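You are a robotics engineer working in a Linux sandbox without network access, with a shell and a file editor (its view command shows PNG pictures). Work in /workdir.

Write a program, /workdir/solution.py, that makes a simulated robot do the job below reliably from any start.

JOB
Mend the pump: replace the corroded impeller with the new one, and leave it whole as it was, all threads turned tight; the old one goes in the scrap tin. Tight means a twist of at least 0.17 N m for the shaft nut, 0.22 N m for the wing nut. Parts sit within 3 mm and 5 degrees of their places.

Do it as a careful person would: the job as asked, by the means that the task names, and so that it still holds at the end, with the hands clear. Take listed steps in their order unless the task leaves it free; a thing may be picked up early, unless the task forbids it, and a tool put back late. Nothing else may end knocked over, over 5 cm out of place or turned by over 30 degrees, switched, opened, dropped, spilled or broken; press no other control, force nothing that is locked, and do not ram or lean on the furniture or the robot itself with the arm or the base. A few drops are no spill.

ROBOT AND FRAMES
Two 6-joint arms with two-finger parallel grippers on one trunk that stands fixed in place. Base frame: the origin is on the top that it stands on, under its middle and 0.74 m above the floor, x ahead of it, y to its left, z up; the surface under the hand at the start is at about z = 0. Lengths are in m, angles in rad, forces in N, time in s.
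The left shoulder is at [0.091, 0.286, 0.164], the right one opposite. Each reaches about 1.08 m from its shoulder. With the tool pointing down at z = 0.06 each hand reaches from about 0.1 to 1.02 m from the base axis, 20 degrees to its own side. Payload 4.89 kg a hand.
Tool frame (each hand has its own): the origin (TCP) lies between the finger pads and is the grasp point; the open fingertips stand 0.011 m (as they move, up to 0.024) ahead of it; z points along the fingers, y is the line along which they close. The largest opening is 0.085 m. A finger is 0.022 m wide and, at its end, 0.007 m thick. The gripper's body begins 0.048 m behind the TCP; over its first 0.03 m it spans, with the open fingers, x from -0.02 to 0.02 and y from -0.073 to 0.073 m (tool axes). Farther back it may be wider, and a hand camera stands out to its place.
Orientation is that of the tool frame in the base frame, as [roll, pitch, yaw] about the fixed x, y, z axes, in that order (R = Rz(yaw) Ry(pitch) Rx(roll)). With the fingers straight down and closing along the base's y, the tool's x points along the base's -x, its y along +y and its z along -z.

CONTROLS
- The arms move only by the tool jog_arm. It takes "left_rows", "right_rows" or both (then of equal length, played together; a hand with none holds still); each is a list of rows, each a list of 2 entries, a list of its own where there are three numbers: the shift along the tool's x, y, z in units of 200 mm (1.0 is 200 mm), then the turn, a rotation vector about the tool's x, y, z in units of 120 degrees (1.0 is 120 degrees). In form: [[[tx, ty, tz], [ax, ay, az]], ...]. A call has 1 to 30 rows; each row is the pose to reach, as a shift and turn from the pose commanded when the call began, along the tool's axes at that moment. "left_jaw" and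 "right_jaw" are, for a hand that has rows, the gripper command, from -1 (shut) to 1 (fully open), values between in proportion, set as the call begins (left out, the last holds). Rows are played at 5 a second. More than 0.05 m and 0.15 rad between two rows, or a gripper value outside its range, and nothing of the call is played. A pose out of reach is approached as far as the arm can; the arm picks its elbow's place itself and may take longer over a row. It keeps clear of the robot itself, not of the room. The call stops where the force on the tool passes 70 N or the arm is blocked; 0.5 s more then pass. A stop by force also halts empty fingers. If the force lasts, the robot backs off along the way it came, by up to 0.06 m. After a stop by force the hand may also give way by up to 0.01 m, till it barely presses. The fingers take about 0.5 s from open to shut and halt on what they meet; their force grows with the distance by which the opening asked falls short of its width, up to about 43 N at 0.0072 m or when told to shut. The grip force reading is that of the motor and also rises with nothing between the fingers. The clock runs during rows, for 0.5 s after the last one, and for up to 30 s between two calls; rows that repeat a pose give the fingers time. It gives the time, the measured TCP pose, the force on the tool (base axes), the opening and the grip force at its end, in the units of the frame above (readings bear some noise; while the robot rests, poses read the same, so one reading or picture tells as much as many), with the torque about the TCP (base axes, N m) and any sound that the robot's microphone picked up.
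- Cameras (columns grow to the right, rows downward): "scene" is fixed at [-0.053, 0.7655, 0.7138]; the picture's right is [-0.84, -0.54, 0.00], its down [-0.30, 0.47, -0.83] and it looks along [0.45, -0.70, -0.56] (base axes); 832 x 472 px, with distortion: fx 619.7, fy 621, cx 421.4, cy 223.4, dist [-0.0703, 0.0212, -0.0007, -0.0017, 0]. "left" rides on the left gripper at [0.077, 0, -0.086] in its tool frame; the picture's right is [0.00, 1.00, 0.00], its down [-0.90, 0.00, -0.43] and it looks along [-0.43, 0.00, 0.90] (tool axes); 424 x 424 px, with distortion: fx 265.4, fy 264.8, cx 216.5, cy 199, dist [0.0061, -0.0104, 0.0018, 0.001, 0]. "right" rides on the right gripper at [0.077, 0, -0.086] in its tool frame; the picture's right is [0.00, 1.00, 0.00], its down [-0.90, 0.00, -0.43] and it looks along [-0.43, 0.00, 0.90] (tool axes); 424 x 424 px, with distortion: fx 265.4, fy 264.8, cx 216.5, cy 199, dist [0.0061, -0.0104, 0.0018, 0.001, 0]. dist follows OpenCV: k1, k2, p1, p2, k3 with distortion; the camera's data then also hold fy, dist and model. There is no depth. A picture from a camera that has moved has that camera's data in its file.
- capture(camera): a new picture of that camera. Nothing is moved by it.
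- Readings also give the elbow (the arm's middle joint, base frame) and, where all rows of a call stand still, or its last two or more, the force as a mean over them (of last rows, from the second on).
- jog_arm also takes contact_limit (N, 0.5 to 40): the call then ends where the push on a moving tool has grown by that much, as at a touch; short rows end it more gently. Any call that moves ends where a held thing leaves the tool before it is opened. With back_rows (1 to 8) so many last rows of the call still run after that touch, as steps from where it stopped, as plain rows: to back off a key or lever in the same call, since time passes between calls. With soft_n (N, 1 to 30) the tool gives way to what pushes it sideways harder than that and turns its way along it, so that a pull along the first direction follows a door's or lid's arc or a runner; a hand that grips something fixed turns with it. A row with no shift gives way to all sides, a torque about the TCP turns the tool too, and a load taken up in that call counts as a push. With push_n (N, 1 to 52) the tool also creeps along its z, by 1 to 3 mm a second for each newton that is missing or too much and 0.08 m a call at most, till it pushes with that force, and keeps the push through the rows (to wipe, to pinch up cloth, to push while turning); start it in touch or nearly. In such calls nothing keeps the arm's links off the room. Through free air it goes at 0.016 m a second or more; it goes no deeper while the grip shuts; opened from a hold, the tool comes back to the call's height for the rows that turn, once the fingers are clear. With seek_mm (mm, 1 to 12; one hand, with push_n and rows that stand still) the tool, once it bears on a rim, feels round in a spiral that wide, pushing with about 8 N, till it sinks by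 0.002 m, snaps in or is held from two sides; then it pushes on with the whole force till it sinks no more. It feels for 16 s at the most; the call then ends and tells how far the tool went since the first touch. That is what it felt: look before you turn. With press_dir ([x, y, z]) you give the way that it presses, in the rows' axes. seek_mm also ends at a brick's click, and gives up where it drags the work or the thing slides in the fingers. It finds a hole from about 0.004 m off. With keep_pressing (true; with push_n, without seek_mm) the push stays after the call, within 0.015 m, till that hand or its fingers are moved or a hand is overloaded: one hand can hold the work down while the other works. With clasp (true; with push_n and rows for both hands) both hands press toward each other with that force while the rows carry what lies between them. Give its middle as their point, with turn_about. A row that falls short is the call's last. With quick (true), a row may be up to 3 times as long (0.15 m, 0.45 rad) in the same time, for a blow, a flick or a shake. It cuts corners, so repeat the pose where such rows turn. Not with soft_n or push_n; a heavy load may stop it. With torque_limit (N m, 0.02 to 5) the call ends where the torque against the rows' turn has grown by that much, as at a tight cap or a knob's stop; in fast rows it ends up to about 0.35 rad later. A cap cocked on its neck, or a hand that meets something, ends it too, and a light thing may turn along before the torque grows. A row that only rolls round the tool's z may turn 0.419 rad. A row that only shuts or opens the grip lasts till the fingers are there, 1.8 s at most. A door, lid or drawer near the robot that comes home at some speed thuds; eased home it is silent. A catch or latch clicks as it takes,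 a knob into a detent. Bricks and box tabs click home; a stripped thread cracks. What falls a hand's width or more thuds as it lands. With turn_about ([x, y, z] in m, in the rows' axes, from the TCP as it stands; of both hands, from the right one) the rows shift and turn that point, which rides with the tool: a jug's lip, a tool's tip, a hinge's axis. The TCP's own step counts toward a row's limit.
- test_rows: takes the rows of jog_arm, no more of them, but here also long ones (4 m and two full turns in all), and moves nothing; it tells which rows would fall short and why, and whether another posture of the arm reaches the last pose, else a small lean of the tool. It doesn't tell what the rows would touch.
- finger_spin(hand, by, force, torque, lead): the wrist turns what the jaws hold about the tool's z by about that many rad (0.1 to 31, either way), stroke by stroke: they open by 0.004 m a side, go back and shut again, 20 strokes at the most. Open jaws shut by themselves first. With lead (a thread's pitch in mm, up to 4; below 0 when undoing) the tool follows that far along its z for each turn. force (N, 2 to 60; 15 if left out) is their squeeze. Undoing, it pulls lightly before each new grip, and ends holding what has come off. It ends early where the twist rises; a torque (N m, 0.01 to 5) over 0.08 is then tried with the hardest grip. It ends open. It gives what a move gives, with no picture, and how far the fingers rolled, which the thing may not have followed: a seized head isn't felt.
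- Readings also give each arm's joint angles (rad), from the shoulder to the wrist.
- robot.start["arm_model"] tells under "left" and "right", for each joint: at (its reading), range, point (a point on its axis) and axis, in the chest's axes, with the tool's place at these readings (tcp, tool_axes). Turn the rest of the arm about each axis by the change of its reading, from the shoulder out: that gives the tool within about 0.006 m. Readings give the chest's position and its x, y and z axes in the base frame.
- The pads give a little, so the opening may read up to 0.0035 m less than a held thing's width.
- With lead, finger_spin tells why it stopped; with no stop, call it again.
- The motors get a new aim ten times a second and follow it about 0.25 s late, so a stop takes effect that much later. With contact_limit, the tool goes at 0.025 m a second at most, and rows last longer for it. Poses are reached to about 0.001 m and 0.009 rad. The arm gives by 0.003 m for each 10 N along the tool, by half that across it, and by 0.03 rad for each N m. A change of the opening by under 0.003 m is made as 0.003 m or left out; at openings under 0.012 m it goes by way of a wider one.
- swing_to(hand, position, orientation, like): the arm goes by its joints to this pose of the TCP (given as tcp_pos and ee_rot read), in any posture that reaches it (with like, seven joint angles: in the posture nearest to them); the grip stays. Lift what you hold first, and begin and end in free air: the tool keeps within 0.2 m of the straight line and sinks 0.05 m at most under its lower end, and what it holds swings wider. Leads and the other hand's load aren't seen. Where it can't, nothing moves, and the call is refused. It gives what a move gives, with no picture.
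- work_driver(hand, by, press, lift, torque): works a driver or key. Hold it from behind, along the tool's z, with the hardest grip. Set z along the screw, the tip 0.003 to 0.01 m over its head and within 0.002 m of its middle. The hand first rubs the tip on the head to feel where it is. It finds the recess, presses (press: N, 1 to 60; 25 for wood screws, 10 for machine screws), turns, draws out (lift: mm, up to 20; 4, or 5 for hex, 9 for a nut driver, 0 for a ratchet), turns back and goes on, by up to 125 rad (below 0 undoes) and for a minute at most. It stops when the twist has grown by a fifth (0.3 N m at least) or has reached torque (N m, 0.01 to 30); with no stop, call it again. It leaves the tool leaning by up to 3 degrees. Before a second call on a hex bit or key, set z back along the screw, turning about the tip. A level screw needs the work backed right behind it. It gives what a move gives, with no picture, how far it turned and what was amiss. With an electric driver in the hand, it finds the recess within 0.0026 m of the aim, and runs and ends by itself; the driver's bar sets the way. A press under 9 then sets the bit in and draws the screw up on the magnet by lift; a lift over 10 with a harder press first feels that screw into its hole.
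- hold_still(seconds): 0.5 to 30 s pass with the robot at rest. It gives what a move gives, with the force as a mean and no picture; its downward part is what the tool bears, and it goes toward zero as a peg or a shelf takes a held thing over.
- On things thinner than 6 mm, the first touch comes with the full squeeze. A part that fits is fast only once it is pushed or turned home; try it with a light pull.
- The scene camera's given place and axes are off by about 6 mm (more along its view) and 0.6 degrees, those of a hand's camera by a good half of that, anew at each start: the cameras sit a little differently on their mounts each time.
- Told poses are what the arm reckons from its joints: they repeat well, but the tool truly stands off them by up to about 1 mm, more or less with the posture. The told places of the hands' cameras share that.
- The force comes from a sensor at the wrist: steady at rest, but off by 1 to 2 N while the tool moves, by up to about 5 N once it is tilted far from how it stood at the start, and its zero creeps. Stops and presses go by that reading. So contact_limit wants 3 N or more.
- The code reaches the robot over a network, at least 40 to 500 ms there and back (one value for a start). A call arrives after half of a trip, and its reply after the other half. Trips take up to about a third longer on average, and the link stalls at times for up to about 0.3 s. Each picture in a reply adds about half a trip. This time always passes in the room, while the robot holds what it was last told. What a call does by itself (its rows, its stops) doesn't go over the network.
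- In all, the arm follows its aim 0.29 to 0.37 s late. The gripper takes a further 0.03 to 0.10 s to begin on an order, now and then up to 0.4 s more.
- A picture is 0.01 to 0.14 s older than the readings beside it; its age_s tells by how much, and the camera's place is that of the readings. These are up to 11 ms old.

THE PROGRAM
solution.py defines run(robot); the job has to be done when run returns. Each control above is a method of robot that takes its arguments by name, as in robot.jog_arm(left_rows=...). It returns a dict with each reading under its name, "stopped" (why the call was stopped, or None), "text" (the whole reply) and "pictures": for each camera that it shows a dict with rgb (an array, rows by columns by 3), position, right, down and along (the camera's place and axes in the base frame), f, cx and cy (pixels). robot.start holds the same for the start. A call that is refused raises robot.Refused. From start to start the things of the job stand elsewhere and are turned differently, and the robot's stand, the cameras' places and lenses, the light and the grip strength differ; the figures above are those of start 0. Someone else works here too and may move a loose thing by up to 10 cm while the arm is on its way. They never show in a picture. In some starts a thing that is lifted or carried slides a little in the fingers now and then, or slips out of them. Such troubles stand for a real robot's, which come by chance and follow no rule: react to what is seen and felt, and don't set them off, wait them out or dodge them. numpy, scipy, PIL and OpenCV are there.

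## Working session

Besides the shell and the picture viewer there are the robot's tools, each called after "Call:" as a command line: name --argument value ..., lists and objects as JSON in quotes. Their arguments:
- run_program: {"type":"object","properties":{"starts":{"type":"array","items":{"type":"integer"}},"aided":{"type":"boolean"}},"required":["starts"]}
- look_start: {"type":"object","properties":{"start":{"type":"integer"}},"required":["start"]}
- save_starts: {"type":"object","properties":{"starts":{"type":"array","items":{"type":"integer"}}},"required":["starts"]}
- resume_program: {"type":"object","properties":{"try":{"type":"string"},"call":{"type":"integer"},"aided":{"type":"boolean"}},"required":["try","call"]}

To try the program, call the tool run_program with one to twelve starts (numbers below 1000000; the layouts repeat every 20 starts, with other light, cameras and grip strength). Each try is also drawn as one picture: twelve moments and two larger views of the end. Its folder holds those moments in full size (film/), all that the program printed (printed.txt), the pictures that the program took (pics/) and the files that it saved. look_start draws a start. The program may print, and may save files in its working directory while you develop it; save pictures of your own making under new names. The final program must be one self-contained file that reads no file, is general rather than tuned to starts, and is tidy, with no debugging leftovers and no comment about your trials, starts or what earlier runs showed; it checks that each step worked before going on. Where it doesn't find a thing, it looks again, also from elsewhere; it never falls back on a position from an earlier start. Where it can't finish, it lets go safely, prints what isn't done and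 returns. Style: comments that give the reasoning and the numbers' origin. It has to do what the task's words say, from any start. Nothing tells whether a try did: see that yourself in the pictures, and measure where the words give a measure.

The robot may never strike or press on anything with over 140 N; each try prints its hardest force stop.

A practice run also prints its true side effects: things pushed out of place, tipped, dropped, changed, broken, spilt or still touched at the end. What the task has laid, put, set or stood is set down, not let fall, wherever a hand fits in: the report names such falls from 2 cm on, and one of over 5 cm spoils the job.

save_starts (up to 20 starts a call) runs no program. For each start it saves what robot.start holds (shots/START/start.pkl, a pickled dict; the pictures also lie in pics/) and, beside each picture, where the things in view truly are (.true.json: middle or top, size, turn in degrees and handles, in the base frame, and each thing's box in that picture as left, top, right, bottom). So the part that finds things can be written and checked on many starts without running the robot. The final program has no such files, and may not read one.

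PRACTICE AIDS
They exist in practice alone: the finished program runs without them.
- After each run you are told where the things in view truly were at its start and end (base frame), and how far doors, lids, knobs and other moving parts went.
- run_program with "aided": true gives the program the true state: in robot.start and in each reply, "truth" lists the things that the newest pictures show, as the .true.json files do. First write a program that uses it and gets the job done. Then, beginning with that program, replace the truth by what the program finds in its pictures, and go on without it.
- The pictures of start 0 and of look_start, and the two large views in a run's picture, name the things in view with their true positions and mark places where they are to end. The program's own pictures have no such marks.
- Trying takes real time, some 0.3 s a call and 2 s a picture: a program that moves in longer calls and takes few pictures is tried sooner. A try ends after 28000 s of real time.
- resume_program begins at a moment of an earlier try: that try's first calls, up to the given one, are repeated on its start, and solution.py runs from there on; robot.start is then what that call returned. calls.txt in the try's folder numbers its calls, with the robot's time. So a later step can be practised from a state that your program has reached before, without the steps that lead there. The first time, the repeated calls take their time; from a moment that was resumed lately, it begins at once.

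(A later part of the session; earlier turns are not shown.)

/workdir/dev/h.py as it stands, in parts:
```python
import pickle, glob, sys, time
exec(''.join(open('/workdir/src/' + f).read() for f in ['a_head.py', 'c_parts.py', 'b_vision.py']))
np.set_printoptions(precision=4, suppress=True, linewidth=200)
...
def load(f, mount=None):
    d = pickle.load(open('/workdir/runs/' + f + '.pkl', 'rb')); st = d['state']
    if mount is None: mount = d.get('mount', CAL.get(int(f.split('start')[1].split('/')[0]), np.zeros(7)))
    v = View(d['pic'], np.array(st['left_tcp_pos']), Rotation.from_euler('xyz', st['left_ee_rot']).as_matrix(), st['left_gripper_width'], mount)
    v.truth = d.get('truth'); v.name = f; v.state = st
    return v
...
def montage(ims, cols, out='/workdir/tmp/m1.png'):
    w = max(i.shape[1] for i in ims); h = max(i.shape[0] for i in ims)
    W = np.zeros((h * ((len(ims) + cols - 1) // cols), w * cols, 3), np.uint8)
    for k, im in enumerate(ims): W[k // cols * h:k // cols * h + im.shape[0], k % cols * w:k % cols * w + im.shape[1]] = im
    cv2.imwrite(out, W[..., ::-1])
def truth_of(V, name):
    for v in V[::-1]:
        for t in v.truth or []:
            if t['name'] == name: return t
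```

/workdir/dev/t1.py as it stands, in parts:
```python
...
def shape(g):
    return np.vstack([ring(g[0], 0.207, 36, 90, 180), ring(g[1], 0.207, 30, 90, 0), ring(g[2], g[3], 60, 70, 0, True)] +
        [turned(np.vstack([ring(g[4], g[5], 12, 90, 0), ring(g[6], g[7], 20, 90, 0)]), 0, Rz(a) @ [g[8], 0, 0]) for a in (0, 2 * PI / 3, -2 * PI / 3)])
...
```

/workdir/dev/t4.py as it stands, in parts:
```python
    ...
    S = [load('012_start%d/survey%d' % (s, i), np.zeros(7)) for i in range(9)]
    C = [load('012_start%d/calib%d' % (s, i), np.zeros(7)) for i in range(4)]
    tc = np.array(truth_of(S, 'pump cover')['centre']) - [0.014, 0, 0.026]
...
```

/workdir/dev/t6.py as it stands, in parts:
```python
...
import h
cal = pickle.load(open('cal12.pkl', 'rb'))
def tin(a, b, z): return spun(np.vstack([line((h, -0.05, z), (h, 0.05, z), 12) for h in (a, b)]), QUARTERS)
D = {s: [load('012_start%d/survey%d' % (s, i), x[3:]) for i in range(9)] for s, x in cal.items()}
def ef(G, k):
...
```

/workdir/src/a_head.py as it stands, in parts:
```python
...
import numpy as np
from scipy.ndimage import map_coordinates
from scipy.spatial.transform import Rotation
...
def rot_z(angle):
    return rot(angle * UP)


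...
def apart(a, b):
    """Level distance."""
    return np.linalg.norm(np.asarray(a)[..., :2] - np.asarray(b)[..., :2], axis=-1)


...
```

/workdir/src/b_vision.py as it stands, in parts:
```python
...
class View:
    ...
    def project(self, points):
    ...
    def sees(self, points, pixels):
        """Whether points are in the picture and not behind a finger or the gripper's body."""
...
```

```bash
cd /workdir; grep -E "^(imp|nut|diff|cover|wing|first|pull|pick|on |tight|let go|regrip|back|retight|again|second)" runs/010_start0/printed.txt | sed -e 's/m-c.*F \[/F [/' -e 's/stopped in row.*hand): //' | cut -c1-170 | head -120
```

```text
pick new   #10 t=516.9 p [ 0.2638 -0.0298  0.0388] yaw 0.349 F [-2.3  1.3  4.8] T [ 0.15  0.   -0.01] w 0.0259 gf 43.1 
imp (0.0025, 0) 0 #19 t=527.6 p [0.2921 0.15   0.1951] yaw -1.566 F [-0.3  0.3 -1.6] T [-0.04 -0.04  0.  ] w 0.0259 gf 42.1 the force on the tool changed by as much as wa
imp (0.0012, 0) 0 #24 t=537.7 p [0.2904 0.1501 0.17  ] yaw -1.575 F [ 0.1 -0.3 -1.6] T [ 0.01  0.01 -0.01] w 0.0259 gf 43.1 the force on the tool changed by as much as wa
imp (0, 0.0012) 0 #29 t=545.7 p [0.2897 0.1502 0.1887] yaw -1.575 F [-0.4 -0.9 -1.4] T [-0.07 -0.04 -0.02] w 0.0259 gf 42.7 the force on the tool changed by as much as wa
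imp (0, 0) 0.2 #34 t=553.4 p [0.2902 0.15   0.1918] yaw -1.372 F [-0.3  0.2 -1.5] T [-0.03 -0.06  0.  ] w 0.0259 gf 42.8 the force on the tool changed by as much as was a
imp (0, 0) 0.1 #37 t=559.9 p [0.2901 0.15   0.1801] yaw -1.466 F [-0.1 -0.9 -2.6] T [ 0.06 -0.13 -0.02] w 0.0259 gf 42.5 the force on the tool changed by as much as was a
imp        #42 t=569.7 p [0.2898 0.1496 0.1702] yaw -1.570 F [-0.4 -0.2 -1.6] T [ 0.02 -0.06 -0.01] w 0.0259 gf 43.1 the force on the tool changed by as much as was asked
pick shaft #56 t=584.6 p [0.4198 0.2801 0.0262] yaw -0.000 F [ 0.3 -0.2  0.5] T [ 0.04  0.04 -0.01] w 0.024 gf 42.9 
nut (0.002, 0) #64 t=593.6 p [0.2922 0.1504 0.1932] yaw 1.997 F [ 0.  -0.6  1. ] T [ 0.04 -0.05  0.  ] w 0.024 gf 43.2 the force on the tool changed by as much as was ask
nut (0.001, 0) #67 t=597.5 p [0.2903 0.1498 0.1896] yaw 2.006 F [-3.2 -2.6  1.2] T [ 0.02 -0.04  0.01] w 0.024 gf 42.7 the force on the tool changed by as much as was ask
nut        #72 t=603.6 p [0.2902 0.1498 0.1898] yaw 1.997 F [0.3 0.  0.6] T [-0.03  0.01  0.01] w 0.024 gf 42.6 the force on the tool changed by as much as was asked; the
first      #74 t=609.7 p [0.2901 0.1499 0.1889] yaw -3.200 F [-1.2  1.   3.1] T [-0.07 -0.13  0.02] w 0.024 gf 42.2 
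pull       #76 t=611.2 p [0.2901 0.1499 0.1889] yaw -3.200 F [ 0.1  0.2 -6. ] T [-0.08 -0.15 -0.02] w 0.024 gf 42.8 
on 0       #79 t=620.3 p [0.2898 0.15   0.1885] yaw -3.200 F [-0.4  0.2  0.8] T [ 0.01 -0.08  0.01] w 0.0243 gf 42.9 
on 1       #82 t=628.6 p [0.2897 0.15   0.1882] yaw -3.200 F [0.5 0.  0.9] T [0.02 0.08 0.01] w 0.0243 gf 42.8 
on 2       #85 t=636.8 p [0.2898 0.1499 0.1871] yaw -3.200 F [-0.2  0.   0.5] T [ 0.02 -0.06  0.02] w 0.0243 gf 42.7 
on 3       #89 t=651.3 p [0.2899 0.15   0.186 ] yaw -3.200 F [-0.7 -0.5  0.8] T [ 0.07 -0.07  0.01] w 0.0243 gf 42.7 
on 4       #93 t=665.8 p [0.2902 0.1502 0.1853] yaw -3.200 F [ 0.7 -1.   0.4] T [ 0.12  0.   -0.03] w 0.0243 gf 42.8 
on 5       #97 t=679.8 p [0.2897 0.1499 0.1843] yaw -3.200 F [-0.9 -0.8  0.1] T [ 0.1  -0.12 -0.01] w 0.0248 gf 42.6 
on 6       #100 t=687.5 p [0.2899 0.1499 0.184 ] yaw 0.784 F [-0.7 -0.2  1.2] T [ 0.01 -0.08 -0.09] w 0.0248 gf 43.0 the torque grew by the amount asked; the commanded po
tight      #102 t=689.0 p [0.2899 0.1499 0.184 ] yaw 0.754 F [-0.6 -0.5  0.5] T [ 0.08 -0.02  0.05] w 0.0248 gf 42.6 
tight      #103 t=690.2 p [0.2899 0.1499 0.184 ] yaw 0.724 F [-0.2 -0.6  0.6] T [0.06 0.   0.08] w 0.0248 gf 43.3 
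tight      #104 t=691.5 p [0.2899 0.1499 0.184 ] yaw 0.694 F [-1.5  0.2  1.6] T [-0.01 -0.16  0.09] w 0.0248 gf 42.9 
tight      #105 t=692.8 p [0.2899 0.1499 0.184 ] yaw 0.664 F [ 0.5 -0.9  0.6] T [0.11 0.04 0.13] w 0.0248 gf 42.7 
tight      #106 t=694.1 p [0.2899 0.1499 0.184 ] yaw 0.634 F [ 0.5 -1.5  0.2] T [0.22 0.01 0.08] w 0.0248 gf 42.5 
tight      #107 t=695.3 p [0.2899 0.1499 0.184 ] yaw 0.604 F [ 0.9 -0.4 -0.3] T [0.13 0.04 0.04] w 0.0248 gf 42.6 
tight      #108 t=696.6 p [0.2899 0.1499 0.184 ] yaw 0.574 F [ 1.7 -1.7 -0.3] T [0.2  0.1  0.05] w 0.0248 gf 43.0 
tight      #109 t=697.9 p [0.2899 0.1499 0.184 ] yaw 0.544 F [ 0.3 -0.4  0.3] T [0.16 0.05 0.09] w 0.0248 gf 42.5 
tight      #110 t=699.2 p [0.2899 0.1499 0.184 ] yaw 0.514 F [ 0.3 -1.5  0.8] T [ 0.09 -0.01  0.11] w 0.0248 gf 43.3 
tight      #111 t=700.5 p [0.2899 0.1498 0.184 ] yaw 0.484 F [-1.4  1.6  2.8] T [-0.15 -0.09  0.25] w 0.0248 gf 43.1 
tight      #112 t=701.7 p [0.2899 0.1498 0.1839] yaw 0.454 F [-1.   0.6  2. ] T [-0.1  -0.03  0.27] w 0.0248 gf 42.4 
tight      #113 t=703.1 p [0.2899 0.1498 0.1839] yaw 0.424 F [-0.6 -0.8  1.1] T [-0.07 -0.05  0.23] w 0.0248 gf 42.6 
tight      #114 t=704.4 p [0.29   0.1498 0.1839] yaw 0.394 F [-1.4  0.2  1.4] T [-0.08 -0.13  0.31] w 0.0248 gf 42.9 
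tight      #115 t=705.6 p [0.2899 0.1499 0.1839] yaw 0.364 F [-0.3  0.5  0.8] T [0.14 0.02 0.23] w 0.0248 gf 43.0 
let go     #116 t=707.1 p [0.29   0.1499 0.184 ] yaw 0.364 F [-0.1 -0.1 -0.1] T [-0.01 -0.02  0.  ] w 0.0355 gf 0.0 
regrip     #117 t=708.6 p [0.29   0.1499 0.1841] yaw 0.364 F [-0.5  0.2  1. ] T [ 0.13 -0.03 -0.02] w 0.0248 gf 42.6 
back       #118 t=709.9 p [0.29   0.1499 0.1841] yaw 0.379 F [-0.4  0.2  0. ] T [-0.15 -0.06 -0.12] w 0.0248 gf 42.7 
back       #119 t=711.1 p [0.29   0.1499 0.1841] yaw 0.394 F [ 0.6 -0.9 -0.3] T [ 0.19  0.01 -0.14] w 0.0248 gf 42.7 
back       #120 t=712.4 p [0.2899 0.1499 0.184 ] yaw 0.409 F [-1.   0.8  1.1] T [-0.06 -0.08 -0.02] w 0.0248 gf 42.6 
back       #121 t=713.7 p [0.2899 0.1499 0.184 ] yaw 0.424 F [-0.4 -0.4  0.7] T [ 0.2  -0.09 -0.06] w 0.0248 gf 42.4 
back       #122 t=715.0 p [0.2899 0.1499 0.184 ] yaw 0.439 F [-1.1  0.8  1.5] T [-0.12 -0.06  0.02] w 0.0248 gf 43.2 
back       #123 t=716.3 p [0.2899 0.1499 0.184 ] yaw 0.454 F [ 0.5 -0.9  0.1] T [ 0.21 -0.02 -0.07] w 0.0248 gf 42.8 
retight    #124 t=717.5 p [0.2899 0.1499 0.184 ] yaw 0.424 F [-0.9 -1.  -0.3] T [-0.04 -0.16  0.3 ] w 0.0248 gf 42.4 
retight    #125 t=718.8 p [0.2899 0.1499 0.1839] yaw 0.394 F [-0.7 -0.2  0.9] T [-0.06 -0.09  0.3 ] w 0.0248 gf 42.8 
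retight    #126 t=720.1 p [0.29   0.1499 0.1839] yaw 0.364 F [-1.3 -0.6  1.9] T [ 0.06 -0.11  0.29] w 0.0248 gf 42.8 
retight    #127 t=721.4 p [0.29   0.1499 0.1839] yaw 0.334 F [-1.5  0.2  1.5] T [-0.08 -0.15  0.24] w 0.0248 gf 42.5 
retight    #128 t=722.6 p [0.29   0.1498 0.1839] yaw 0.304 F [-1.4 -0.4  0.8] T [-0.04 -0.18  0.18] w 0.0248 gf 42.9 
retight    #129 t=723.9 p [0.29   0.1498 0.1838] yaw 0.274 F [ 0.1 -1.2  0.6] T [ 0.03 -0.05  0.12] w 0.0248 gf 43.0 
retight    #130 t=725.2 p [0.2901 0.1498 0.1838] yaw 0.244 F [-0.8  0.4  1.2] T [ 0.03 -0.08  0.21] w 0.0248 gf 42.9 
retight    #131 t=726.5 p [0.2901 0.1498 0.1838] yaw 0.214 F [-0.8  0.1  1.6] T [ 0.04 -0.02  0.16] w 0.0248 gf 42.7 
pick diff  #142 t=739.2 p [0.4991 0.1999 0.0337] yaw -1.571 F [0.  0.  0.1] T [0.   0.02 0.  ] w 0.0419 gf 42.2 
diff (0.002, 0) #150 t=751.7 p [0.2929 0.15   0.1817] yaw -1.568 F [0.4 0.  1. ] T [0.05 0.03 0.01] w 0.0419 gf 43.0 the force on the tool changed by as much as was asked
diff (0.001, 0) #155 t=761.3 p [0.2917 0.1494 0.1819] yaw -1.568 F [-0.7 -0.2  0.8] T [ 0.06 -0.13  0.02] w 0.0419 gf 43.0 the force on the tool changed by as much as was
diff       #160 t=770.9 p [0.2907 0.1498 0.1818] yaw -1.577 F [-0.7 -0.8  1.1] T [ 0.12 -0.1   0.03] w 0.0419 gf 42.5 the force on the tool changed by as much as was aske
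cover      #169 t=784.7 p [0.4484 0.5189 0.0567] yaw 1.571 F [-0.2 -1.1 -0.1] T [ 0.12 -0.27 -0.07] w 0.0339 gf 43.1 
cover (0.002, 0) 0 #177 t=795.0 p [0.2922 0.1502 0.2316] yaw 1.571 F [-0.2 -0.5 -1.9] T [ 0.08 -0.03  0.  ] w 0.0339 gf 42.6 the force on the tool changed by as much as w
cover (0.001, 0) 0 #182 t=803.9 p [0.2908 0.15   0.2119] yaw 1.572 F [ 0.3 -0.7 -2.5] T [0.1  0.05 0.01] w 0.0339 gf 43.0 the force on the tool changed by as much as was 
cover (0, 0) 0.025 #187 t=810.7 p [0.2905 0.1497 0.2312] yaw 1.597 F [ 0.4 -0.7 -2.6] T [ 0.09 -0.15 -0.05] w 0.0339 gf 42.5 the force on the tool changed by as much as w
cover (0, 0) 0.012 #192 t=817.1 p [0.29   0.1502 0.2312] yaw 1.589 F [ 0.1 -0.5 -2.3] T [0.06 0.01 0.01] w 0.0339 gf 43.1 the force on the tool changed by as much as was 
cover      #197 t=826.2 p [0.2903 0.1498 0.212 ] yaw 1.564 F [ 0.1 -0.7 -2. ] T [0.1  0.02 0.01] w 0.0339 gf 42.9 the force on the tool changed by as much as was asked; t
pick wing  #210 t=839.9 p [0.3395 0.37   0.0252] yaw 1.571 F [-0.5 -0.6  0.6] T [ 0.08 -0.09  0.  ] w 0.0179 gf 42.3 
wing (0.002, 0) #218 t=849.0 p [0.3669 0.1501 0.1998] yaw 1.573 F [-0.2 -1.5  0.6] T [ 0.17 -0.06  0.  ] w 0.0179 gf 42.3 the force on the tool changed by as much as was 
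wing (0.001, 0) #223 t=855.1 p [0.3641 0.1498 0.1959] yaw 1.573 F [ 0.  -0.5  0.8] T [0.09 0.01 0.  ] w 0.0179 gf 42.9 the force on the tool changed by as much as was ask
wing       #227 t=860.0 p [0.364  0.1501 0.1963] yaw 1.573 F [-0.1 -0.5  0.9] T [0.08 0.   0.01] w 0.0179 gf 42.4 the force on the tool changed by as much as was asked; t
first      #229 t=864.1 p [0.364  0.1502 0.1953] yaw -1.571 F [-0.4 -0.2  3.1] T [0.04 0.03 0.01] w 0.0179 gf 43.0 
pull       #231 t=865.6 p [0.364  0.1502 0.1953] yaw -1.571 F [ 0.2 -0.6 -2.4] T [ 0.06 -0.04 -0.05] w 0.0179 gf 42.8 
on 0       #234 t=872.4 p [0.364  0.1502 0.1948] yaw -1.571 F [-0.3 -0.6  0.3] T [ 0.07 -0.05  0.04] w 0.0179 gf 42.6 
on 1       #237 t=880.6 p [0.3641 0.1499 0.1941] yaw -1.571 F [-0.2 -0.2  0. ] T [ 0.03 -0.01  0.04] w 0.0179 gf 38.6 
on 2       #240 t=888.2 p [0.364  0.1498 0.1941] yaw -1.571 F [-0.9 -0.4  3.4] T [ 0.11 -0.07  0.04] w 0.0179 gf 43.0 
on 3       #243 t=894.7 p [0.3641 0.1499 0.1932] yaw -1.571 F [-0.4 -0.2  0.4] T [ 0.04 -0.07  0.03] w 0.0179 gf 42.9 
on 4       #246 t=902.1 p [0.3639 0.1499 0.1925] yaw -1.571 F [ 0.2 -0.6  0.2] T [0.08 0.04 0.04] w 0.0179 gf 42.7 
on 5       #249 t=908.9 p [0.3641 0.15   0.1917] yaw -1.571 F [-0.5 -0.4  0.6] T [ 0.06 -0.03  0.03] w 0.0179 gf 42.8 
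on 6       #252 t=916.8 p [0.364  0.1498 0.1908] yaw -1.571 F [-0.5 -0.3  0.2] T [ 0.04 -0.06  0.04] w 0.0179 gf 42.8 
on 7       #255 t=924.4 p [0.364  0.1499 0.1911] yaw -1.571 F [-0.8  1.   2.9] T [-0.01 -0.06  0.03] w 0.0179 gf 43.1 
on 8       #258 t=932.2 p [0.3641 0.1499 0.1902] yaw -1.571 F [ 0.  -0.4  0.8] T [0.06 0.03 0.  ] w 0.0179 gf 42.7 
on 9       #261 t=945.2 p [0.364  0.1497 0.1896] yaw -1.571 F [0.4 0.  0.2] T [0.01 0.07 0.02] w 0.0179 gf 42.6 
on 10      #264 t=958.8 p [0.364  0.1502 0.189 ] yaw -1.571 F [-0.2  0.1  0.4] T [-0.01 -0.01  0.04] w 0.0179 gf 43.2 
on 11      #267 t=964.4 p [0.3641 0.1503 0.189 ] yaw 1.260 F [-0.3 -0.3 -0.1] T [ 0.04 -0.06 -0.06] w 0.0179 gf 43.1 the torque grew by the amount asked; the commanded po
tight      #269 t=965.9 p [0.3641 0.1502 0.189 ] yaw 1.230 F [-0.1 -0.3  0.1] T [ 0.04 -0.01  0.07] w 0.0179 gf 42.9 
tight      #270 t=967.2 p [0.3641 0.1502 0.189 ] yaw 1.200 F [-0.3 -0.6  1.1] T [ 0.09 -0.03  0.06] w 0.0179 gf 43.1 
tight      #271 t=968.5 p [0.3641 0.1502 0.189 ] yaw 1.170 F [0.  0.1 0.6] T [ 0.   -0.01  0.05] w 0.0179 gf 42.5 
tight      #272 t=969.7 p [0.3641 0.1502 0.189 ] yaw 1.140 F [0.  0.4 0.6] T [-0.06  0.    0.06] w 0.0179 gf 42.6 
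tight      #273 t=971.0 p [0.3641 0.1502 0.189 ] yaw 1.110 F [-0.2  0.2  0.6] T [-0.04 -0.05  0.04] w 0.0179 gf 42.9 
tight      #274 t=972.3 p [0.3641 0.1502 0.189 ] yaw 1.080 F [-0.3 -0.2  0.9] T [ 0.03 -0.08  0.06] w 0.0179 gf 43.0 
tight      #275 t=973.5 p [0.3641 0.1502 0.189 ] yaw 1.050 F [ 0.1 -0.1  0.2] T [-0.01  0.01  0.08] w 0.0179 gf 43.3 
tight      #276 t=974.8 p [0.3642 0.1502 0.189 ] yaw 1.020 F [-0.6  0.3  1.3] T [-0.03  0.01  0.07] w 0.0179 gf 42.3 
tight      #277 t=976.1 p [0.3642 0.1502 0.189 ] yaw 0.990 F [-1.2 -0.2  0.9] T [ 0.02 -0.12  0.06] w 0.0179 gf 43.1 
tight      #278 t=977.4 p [0.3642 0.1502 0.189 ] yaw 0.960 F [-1.2  0.2  1.9] T [0.01 0.   0.08] w 0.0179 gf 43.0 
tight      #279 t=978.7 p [0.3642 0.1502 0.189 ] yaw 0.930 F [-0.2 -0.4  0.1] T [ 0.01 -0.02  0.1 ] w 0.0179 gf 43.6 
tight      #280 t=979.9 p [0.3642 0.1502 0.189 ] yaw 0.900 F [-1.2  0.2  0.8] T [ 0.03 -0.05  0.13] w 0.0179 gf 42.4 
tight      #281 t=981.2 p [0.3642 0.1503 0.189 ] yaw 0.870 F [-0.8  0.8  1.3] T [-0.09 -0.08  0.1 ] w 0.0179 gf 43.3 
tight      #282 t=982.5 p [0.3642 0.1503 0.1889] yaw 0.840 F [ 0.9 -0.7  0. ] T [0.1  0.09 0.13] w 0.0179 gf 43.0 
let go     #283 t=984.2 p [0.3643 0.1502 0.1889] yaw 0.840 F [ 0.1 -0.4 -0.1] T [0.07 0.   0.01] w 0.0456 gf 0.0 
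regrip     #284 t=985.7 p [0.3642 0.1502 0.1892] yaw 0.840 F [-0.3  0.   1.2] T [0.02 0.   0.01] w 0.0179 gf 42.8 
back       #285 t=987.0 p [0.3642 0.1502 0.1892] yaw 0.855 F [ 0.1 -0.2  0.2] T [ 0.05  0.   -0.09] w 0.0179 gf 42.6 
back       #286 t=988.2 p [0.3642 0.1503 0.1892] yaw 0.870 F [-0.6  0.3  1.5] T [ 0.03  0.   -0.07] w 0.0179 gf 43.1 
back       #287 t=989.5 p [0.3642 0.1503 0.1892] yaw 0.885 F [-0.4  0.   0.3] T [ 0.05 -0.09 -0.07] w 0.0179 gf 43.0 
back       #288 t=990.8 p [0.3642 0.1503 0.1892] yaw 0.900 F [-0.6  0.3  0.1] T [ 0.   -0.1  -0.05] w 0.0179 gf 42.1 
back       #289 t=992.0 p [0.3642 0.1503 0.1892] yaw 0.915 F [-0.8  0.  -0.1] T [ 0.02 -0.09 -0.06] w 0.0179 gf 42.3 
back       #290 t=993.3 p [0.3642 0.1503 0.1892] yaw 0.930 F [-0.1  0.3  0.4] T [-0.02 -0.01 -0.05] w 0.0179 gf 42.7 
retight    #291 t=994.6 p [0.3642 0.1503 0.1892] yaw 0.900 F [ 0.7  0.4 -0.2] T [-0.07  0.08  0.09] w 0.0179 gf 42.8 
retight    #292 t=995.9 p [0.3642 0.1503 0.1892] yaw 0.870 F [ 0.4 -1.1  0.1] T [0.13 0.02 0.07] w 0.0179 gf 42.9 
retight    #293 t=997.1 p [0.3642 0.1503 0.1892] yaw 0.840 F [-0.5 -0.4  0.5] T [ 0.05 -0.12  0.05] w 0.0176 gf 42.9 
retight    #294 t=998.4 p [0.3642 0.1503 0.1892] yaw 0.810 F [-0.6  0.1  0.3] T [ 0.   -0.05  0.06] w 0.0176 gf 43.0 
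retight    #295 t=999.7 p [0.3642 0.1503 0.1892] yaw 0.780 F [-0.2 -0.1  1.3] T [0.04 0.01 0.06] w 0.0176 gf 43.1 
retight    #296 t=1001.0 p [0.3643 0.1503 0.1892] yaw 0.750 F [-0.3  0.2  0.2] T [-0.01 -0.08  0.08] w 0.0176 gf 42.3 
retight    #297 t=1002.2 p [0.3643 0.1503 0.1892] yaw 0.720 F [0.2 0.8 0.5] T [-0.13  0.01  0.11] w 0.0173 gf 42.6 
retight    #298 t=1003.5 p [0.3643 0.1503 0.1892] yaw 0.690 F [-0.7  0.3  0.6] T [-0.06 -0.01  0.13] w 0.0173 gf 42.7 
```

```bash
cd /workdir; grep -E "^(turned|pull|down|touch|over|open|cover|lift)" runs/008_start6/printed.txt | sed -e 's/stopped in row.*hand): //' | cut -c1-170 | head -24;  grep -E "^(turned|pull|loosen|nut|old|diff|touch|lift)" runs/009_start0/printed.txt | sed -e 's/stopped in row.*hand): //' | cut -c1-170 | head -60
```

```text
down       #20 t=29.0 p [0.3643 0.1    0.1886] yaw -1.571 m-c [0.3 0.  0.1] [-2.  2.  0.] F [-0.3 -0.3  0.7] T [ 0.05 -0.04  0.02] w 0.0464 gf 0.0 
turned 0   #22 t=32.9 p [0.3642 0.0994 0.1897] yaw 1.571 m-c [ 0.2 -0.6 -0.9] [-6. -2.  4.] F [-0.5 -3.6 -2.9] T [-0.07 -0.06 -0.02] w 0.018 gf 36.7 
turned 1   #24 t=39.5 p [0.3643 0.0993 0.1897] yaw 1.571 m-c [ 0.3 -0.7 -1.5] [-4. -4. -1.] F [-0.3 -3.9  0. ] T [-0.04 -0.04 -0.02] w 0.018 gf 36.3 
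turned 2   #26 t=46.2 p [0.3643 0.0992 0.1905] yaw 1.571 m-c [ 0.3 -0.8 -1.3] [-5.  0. -0.] F [-0.6 -4.2 -2.7] T [-0.07 -0.08 -0.04] w 0.018 gf 36.4 
turned 3   #28 t=53.1 p [0.3644 0.0994 0.1909] yaw 1.571 m-c [ 0.4 -0.6 -1.6] [-7. -2. -3.] F [-0.1 -4.1 -1.8] T [-0.06  0.   -0.03] w 0.018 gf 36.5 
turned 4   #30 t=59.8 p [0.3641 0.0994 0.1919] yaw 1.571 m-c [ 0.1 -0.6 -1.2] [-2. -2. -0.] F [-0.4 -3.4 -2.5] T [-0.11 -0.03 -0.04] w 0.018 gf 36.9 
turned 5   #32 t=66.7 p [0.3642 0.0992 0.1924] yaw 1.571 m-c [ 0.2 -0.8 -1.3] [-4. -2.  3.] F [ 0.  -4.1 -2.7] T [-0.02  0.   -0.04] w 0.018 gf 36.5 
turned 6   #34 t=73.7 p [0.3643 0.0993 0.1928] yaw 1.571 m-c [ 0.3 -0.7 -1.5] [-2. -1. -4.] F [0.2 0.4 0. ] T [-0.09 -0.04 -0.06] w 0.018 gf 37.1 
turned 7   #36 t=80.0 p [0.3641 0.0992 0.1934] yaw 1.571 m-c [ 0.1 -0.8 -1.6] [-4. -4. -3.] F [-0.2 -4.  -2.3] T [-0.02 -0.01 -0.04] w 0.018 gf 36.7 
turned 8   #38 t=86.7 p [0.3643 0.0992 0.1943] yaw 1.571 m-c [ 0.3 -0.8 -1.3] [-5. -4.  1.] F [-0.3 -4.4 -2. ] T [ 0.   -0.05 -0.04] w 0.018 gf 37.0 
turned 9   #40 t=93.4 p [0.3641 0.0992 0.1941] yaw 1.571 m-c [ 0.1 -0.8 -2.1] [-2. -4. -0.] F [-0.6 -4.1 -2.8] T [-0.05 -0.11 -0.03] w 0.018 gf 36.6 
turned 10  #42 t=100.4 p [0.3642 0.0994 0.1955] yaw 1.571 m-c [ 0.2 -0.6 -1.3] [-4. -2. -3.] F [-0.7 -3.9 -2.7] T [-0.06 -0.05 -0.04] w 0.018 gf 36.2 
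turned 11  #44 t=107.3 p [0.3643 0.0993 0.1955] yaw 1.571 m-c [ 0.3 -0.7 -2. ] [-4. -4. -0.] F [ 0.5 -3.9 -3.2] T [-0.08 -0.01 -0.04] w 0.018 gf 36.4 
turned 12  #46 t=113.9 p [0.3644 0.0995 0.1971] yaw 1.571 m-c [ 0.4 -0.5 -1. ] [-5. -2.  2.] F [-0.6 -3.3 -0.1] T [-0.13 -0.03  0.  ] w 0.018 gf 36.6 
pull       #47 t=115.5 p [0.3643 0.0994 0.1991] yaw 1.571 m-c [ 0.3 -0.6 -0.5] [-2. -3. -2.] F [-0.2  0.2 -0.3] T [-0.03 -0.03 -0.01] w 0.018 gf 37.2 
over       #53 t=124.1 p [0.3404 0.3697 0.0309] yaw 1.571 m-c [ 0.4 -0.3 -0.6] [-0. -2. -3.] F [-0.4  0.4  0.5] T [-0.05 -0.06  0.01] w 0.018 gf 36.6 
touch      #54 t=126.5 p [0.3408 0.3697 0.0251] yaw 1.570 m-c [-0.  -0.   0.3] [0. 0. 0.] F [-0.1 -0.2  0.9] T [ 0.01 -0.04  0.02] w 0.018 gf 37.3 the force on the tool c
open       #55 t=128.2 p [0.3408 0.3697 0.025 ] yaw 1.570 m-c [-0.  -0.   0.2] [0. 0. 0.] F [-0.4  0.   1. ] T [-0.02 -0.06  0.02] w 0.0461 gf 0.1 
down       #62 t=138.1 p [0.2531 0.1643 0.1891] yaw -1.571 m-c [0.1 0.2 0.6] [-2.  0.  0.] F [-0.3  0.   0.7] T [ 0.   -0.04  0.01] w 0.0455 gf 0.0 
turned 0   #64 t=141.7 p [0.2531 0.1632 0.1899] yaw 1.571 m-c [ 0.1 -0.9 -0.7] [-7. -2. -0.] F [-0.2 -4.3 -2.3] T [-0.08 -0.05 -0.02] w 0.018 gf 36.7 
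turned 1   #66 t=148.4 p [0.2532 0.1631 0.1903] yaw 1.571 m-c [ 0.2 -1.  -0.9] [-4.  2. -0.] F [-0.5 -3.7 -0.7] T [-0.17 -0.03 -0.05] w 0.018 gf 37.0 
turned 2   #68 t=155.1 p [0.2531 0.1632 0.1909] yaw 1.571 m-c [ 0.1 -0.9 -0.9] [-7.  1. -0.] F [ 0.3 -4.6 -2.7] T [-0.08 -0.08 -0.03] w 0.018 gf 36.4 
turned 3   #70 t=161.8 p [0.2532 0.1632 0.1917] yaw 1.571 m-c [ 0.2 -0.9 -0.8] [-5. -2. -1.] F [-0.9 -4.  -2.3] T [-0.08 -0.12 -0.04] w 0.018 gf 36.9 
turned 4   #72 t=168.6 p [0.2532 0.1635 0.1922] yaw 1.571 m-c [ 0.2 -0.6 -0.9] [-5. -1.  6.] F [ 2.4 -5.1 -3. ] T [-0.1  -0.05 -0.03] w 0.018 gf 36.7 
diff       #4 t=350.8 p [0.2897 0.1498 0.1813] yaw -1.571 m-c [-0.3 -0.2  0.3] [-0.  2.  1.] F [-0.3  0.   0.1] T [ 0.   -0.05  0.  ] w 0.0419 gf 43.2 
lift       #6 t=353.3 p [0.2896 0.1493 0.2103] yaw -1.571 m-c [-0.4 -0.7  0.3] [-0.  2.  1.] F [-0.3 -0.4 -0.6] T [ 0.05 -0.05 -0.02] w 0.0419 gf 42.9 
lift       #8 t=354.8 p [0.2895 0.1495 0.2596] yaw -1.571 m-c [-0.5 -0.5 -0.4] [-0.  2.  1.] F [-0.7 -0.5 -0.6] T [ 0.05 -0.11 -0.02] w 0.0419 gf 42.8 
touch      #13 t=361.9 p [0.4995 0.1991 0.0332] yaw -1.570 m-c [-0.  -0.1  0.2] [0. 0. 0.] F [-0.2 -0.8  0.6] T [ 0.07 -0.07  0.  ] w 0.0419 gf 43.0 the force on the tool
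nut        #28 t=377.5 p [0.2899 0.1501 0.1844] yaw -3.142 m-c [-0.1  0.1  0.9] [ 0.  4. -3.] F [-1.  -2.7  1.7] T [ 0.02 -0.11  0.01] w 0.0248 gf 42.8 
loosen     #30 t=378.8 p [0.2899 0.1501 0.1844] yaw -3.112 m-c [-0.1  0.1  0.9] [ 1.  3. -7.] F [-1.1 -0.4  3.6] T [-0.01 -0.06 -0.11] w 0.0248 gf 42.4 
loosen     #31 t=379.9 p [0.2899 0.1501 0.1844] yaw -3.082 m-c [-0.1  0.1  0.9] [ 0.  4. -6.] F [-1.1 -0.5  3.7] T [ 0.02 -0.06 -0.08] w 0.0248 gf 42.4 
loosen     #32 t=380.9 p [0.2899 0.1501 0.1844] yaw -3.052 m-c [-0.1  0.1  0.9] [-1.  3. -6.] F [-1.  -0.4  3.6] T [-0.02 -0.05 -0.09] w 0.0248 gf 42.6 
turned 0   #33 t=384.4 p [0.29   0.1501 0.1851] yaw 2.058 m-c [ 0.   0.1 -0.5] [ 2.  0. -4.] F [ 0.4 -0.5 -2.7] T [ 0.01 -0.04 -0.04] w 0.0248 gf 43.0 
turned 1   #36 t=392.0 p [0.2899 0.1501 0.1856] yaw 2.058 m-c [-0.1  0.1 -1. ] [ 2. -3. -6.] F [-0.5 -0.8 -2.8] T [ 0.1  -0.1   0.02] w 0.0248 gf 42.5 
turned 2   #39 t=399.5 p [0.2899 0.15   0.1867] yaw 2.058 m-c [-0.1  0.  -1. ] [ 1. -1. -2.] F [ 0.1 -0.2 -2.7] T [ 0.02 -0.01 -0.02] w 0.0248 gf 43.1 
turned 3   #41 t=406.9 p [0.2901 0.1498 0.1878] yaw 2.058 m-c [ 0.1 -0.2 -0.9] [-2.  1.  1.] F [ 2.7 -3.9 -2.8] T [-0.03 -0.01 -0.03] w 0.0248 gf 42.7 
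turned 4   #43 t=415.5 p [0.2899 0.1501 0.1883] yaw 2.058 m-c [-0.1  0.1 -1.4] [ 2.  1. -4.] F [ 0.4 -0.6 -3.1] T [ 0.01 -0.05  0.01] w 0.0248 gf 43.2 
turned 5   #45 t=424.5 p [0.2901 0.1499 0.1893] yaw 2.058 m-c [ 0.1 -0.1 -1.5] [-0.  0. -1.] F [ 0.2 -0.5 -4.4] T [ 0.   -0.11  0.01] w 0.0243 gf 42.4 
turned 6   #47 t=434.0 p [0.2899 0.1502 0.1903] yaw 2.058 m-c [-0.1  0.2 -1.5] [ 1.  1. -6.] F [ 0.3 -0.6 -3.1] T [ 0.   -0.06  0.02] w 0.024 gf 43.1 
turned 7   #49 t=441.4 p [0.2903 0.1502 0.1931] yaw 2.058 m-c [0.3 0.2 0.3] [ 2.  0. -6.] F [-0.9 -0.4 -0.7] T [ 0.03 -0.07 -0.01] w 0.0243 gf 42.8 
pull       #50 t=443.6 p [0.2902 0.1502 0.1936] yaw 2.058 m-c [ 0.2  0.2 -0.7] [ 2.  0. -6.] F [-0.2 -0.5 -0.4] T [ 0.06 -0.05 -0.01] w 0.0243 gf 43.1 
touch      #57 t=453.9 p [0.4204 0.2799 0.0288] yaw -0.002 m-c [ 0.  -0.   0.3] [0. 0. 0.] F [ 0.2 -0.2  1.1] T [ 0.04  0.01 -0.01] w 0.0243 gf 42.7 the force on the tool
old down   #70 t=470.6 p [0.2903 0.1497 0.17  ] yaw -1.571 m-c [ 0.3 -0.3  0. ] [ 2. -2. -4.] F [-0.5 -0.8  0.6] T [ 0.12 -0.07  0.  ] w 0.04 gf 0.1 
old grip   #71 t=472.0 p [0.2903 0.1497 0.1701] yaw -1.571 m-c [ 0.3 -0.3  0.1] [-0. -2. -4.] F [-0.5 -0.6  1.2] T [ 0.12 -0.07 -0.01] w 0.0259 gf 43.0 
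old lift   #73 t=473.3 p [0.2903 0.1497 0.1725] yaw -1.571 m-c [ 0.3 -0.3 -0.5] [ 2. -2. -4.] F [-0.8 -0.2 -1.7] T [ 0.03 -0.1   0.  ] w 0.0259 gf 42.7 
old lift   #74 t=474.4 p [0.2902 0.1498 0.1757] yaw -1.571 m-c [ 0.2 -0.2 -0.3] [ 2. -2. -4.] F [-0.2  0.2 -1.9] T [-0.04 -0.02  0.01] w 0.0259 gf 43.3 
old lift   #75 t=475.5 p [0.29   0.1498 0.1796] yaw -1.571 m-c [ 0.  -0.2  0.6] [ 2. -2. -4.] F [-0.7 -0.7 -2. ] T [ 0.09 -0.1  -0.02] w 0.0259 gf 42.6 
old lift   #76 t=476.6 p [0.2901 0.1497 0.182 ] yaw -1.571 m-c [ 0.1 -0.3 -0. ] [ 2. -2. -4.] F [-0.5 -0.4 -1.6] T [ 0.05 -0.08 -0.01] w 0.0259 gf 42.3 
old lift   #77 t=477.6 p [0.29   0.1497 0.1854] yaw -1.571 m-c [ 0.  -0.3  0.4] [ 2. -2. -4.] F [-0.3  0.  -2. ] T [-0.01 -0.04 -0.01] w 0.0259 gf 42.6 
old lift   #78 t=478.7 p [0.2897 0.15   0.1884] yaw -1.571 m-c [-0.3  0.   0.4] [ 2. -2. -4.] F [-0.9 -0.5 -1.5] T [ 0.08 -0.16 -0.02] w 0.0259 gf 42.8 
old lift   #79 t=480.2 p [0.2896 0.15   0.2199] yaw -1.571 m-c [-0.4  0.  -0.1] [ 2. -2. -4.] F [-0.5 -0.9 -2.5] T [ 0.14 -0.08 -0.01] w 0.0259 gf 43.0 
touch      #84 t=487.5 p [ 0.2786 -0.1948  0.0437] yaw -1.573 m-c [-0.1 -0.1 -0.3] [0. 0. 0.] F [-0.8 -0.6 -1. ] T [ 0.07 -0.12  0.02] w 0.0259 gf 42.6 the force on the t
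```

```bash
cd /workdir; df -h /workdir | tail -1; du -sh runs; ls runs/012_start20/pics | head -8; head -5 runs/012_start20/calls.txt; cat > src/d_bench.py <<'E'
# ------------------------------------------------------------------------- room on the bench

def bench_pixels(view):
    """Where a picture shows bare bench: wide, smooth stretches of its brown. The leaflet's paper
    can turn brownish in warm light, but is paler and cut up by print."""
    soft = cv2.GaussianBlur(view.image, (0, 0), 1.0) + 10
    red, green, blue = np.moveaxis(soft, -1, 0)
    warmth = 1 - blue / red
    brown = (warmth > 0.1) & (red > green) & (green > blue) & (red > 65)
    if brown.any():
        brown &= warmth > 0.6 * np.median(warmth[brown])
    slope = np.hypot(cv2.Sobel(soft, -1, 1, 0), cv2.Sobel(soft, -1, 0, 1)) / (8 * soft)
    plain = (brown & (slope.mean(-1) < 0.035)).astype(np.uint8)
    plain = cv2.morphologyEx(plain, cv2.MORPH_OPEN, np.ones((5, 5), np.uint8))
    _, labels, stats, _ = cv2.connectedComponentsWithStats(plain, connectivity=4)
    return (labels > 0) & (stats[labels, cv2.CC_STAT_AREA] > 3000)


class Bench:
    """How high things stand on the bench. Space through which a picture shows bare bench is
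    empty; what is never seen through counts as solid."""

    CELL, LAYER, LAYERS = 0.01, 0.02, 15  # nothing on the bench is taller than these 0.3 m
    CORNER = np.array([-0.2, -0.55, 0.0])

    def __init__(self, views, loose):
        """loose lists things that may be moved, and are therefore left out of the map."""
        cells = np.moveaxis(np.mgrid[:105, :130, :self.LAYERS], 0, -1)
        points = self.CORNER + cells * [self.CELL, self.CELL, self.LAYER]
        empty, looks = np.zeros(cells.shape[:3], bool), 0
        for view in views:
            pixels = view.project(points)
            seen = view.sees(points, pixels)
            col, row = np.round(pixels[seen]).astype(int).T
            empty[seen] |= bench_pixels(view)[row, col]
            looks = looks + seen
        standing = ~np.maximum.accumulate(empty, -1)
        overhanging = ~empty & (looks >= 4)  # few looks can't tell a thing from what is behind it
        solid = np.maximum.accumulate((standing | overhanging)[..., ::-1], -1)[..., ::-1]
        self.spots = points[:, :, 0]
        for thing in loose:
            solid[apart(self.spots, thing.place) < thing.kind.radius + self.CELL] = False
        self.free = np.stack([distance_transform_edt(~solid[..., k]) * self.CELL
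                              for k in range(self.LAYERS)], -1) - self.CELL / 2

    def gap(self, columns, posts):
        """The least level distance from upright cylinders (x, y, foot, radius; the last axis but
        one lists those of one body) to the map and to posts (x, y, top, radius)."""
        foot = columns[..., 2] - 0.012  # to pass over a thing, leave a finger's breadth
        layer = np.maximum(foot // self.LAYER, 0)
        cell = np.moveaxis((columns[..., :2] - self.CORNER[:2]) / self.CELL, -1, 0)
        gap = map_coordinates(self.free, [*cell, layer], order=1, mode="nearest")
        gap[layer >= self.LAYERS] = 1.0
        for post in posts:
            gap = np.where(foot < post[2], np.minimum(gap, apart(columns, post) - post[3]), gap)
        return (gap - columns[..., 3]).min(-1)


E
sed -i 's/from scipy.ndimage import map_coordinates/from scipy.ndimage import distance_transform_edt, map_coordinates/' src/a_head.py
sed -i "s/'c_parts.py', 'b_vision.py'\]/'c_parts.py', 'b_vision.py', 'd_bench.py']/" dev/h.py
cat > dev/t8.py <<'E'
from h import *
cal = pickle.load(open('cal12.pkl', 'rb'))
maps = []
for s, x in cal.items():
    S = [load('012_start%d/survey%d' % (s, i), x[3:]) for i in range(9)] + [load('012_start%d/calib%d' % (s, i), x[3:]) for i in range(4)]
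    B = Bench(S, []); H = (B.free < 0).sum(-1) * 0.02
    im = cv2.applyColorMap((H[::-1, ::-1] / 0.3 * 255).astype(np.uint8), cv2.COLORMAP_JET)[..., ::-1]
    im = cv2.resize(im, None, fx=3.5, fy=3.5, interpolation=cv2.INTER_NEAREST)
    t = truth_of(S, 'leaflet'); R = rot_z(np.radians(t['yaw']))
    pts = np.array([R @ [a * 0.21, b * 0.0965, 0] + t['centre'] for a, b in [(1, 1), (1, -1), (-1, -1), (-1, 1)]])
    cv2.polylines(im, [np.c_[(0.745 - pts[:, 1]) * 350, (0.845 - pts[:, 0]) * 350].astype(np.int32)], True, (255, 255, 255))
    cv2.putText(im, str(s), (2, 14), 0, 0.5, (255, 255, 255)); maps.append(im)
montage(maps, 4, '/workdir/tmp/m2.png')
E
cd dev; python t8.py
```

```text
/dev/vda        252G  2.0G   80G   3% /
562M	runs
000_left.json
000_left.png
000_right.json
000_right.png
000_scene.json
000_scene.png
004_left.json
004_left.png
1 4.2 s jog_arm
2 6.0 s jog_arm
3 6.2 s capture
4 8.7 s jog_arm
5 8.9 s capture
```

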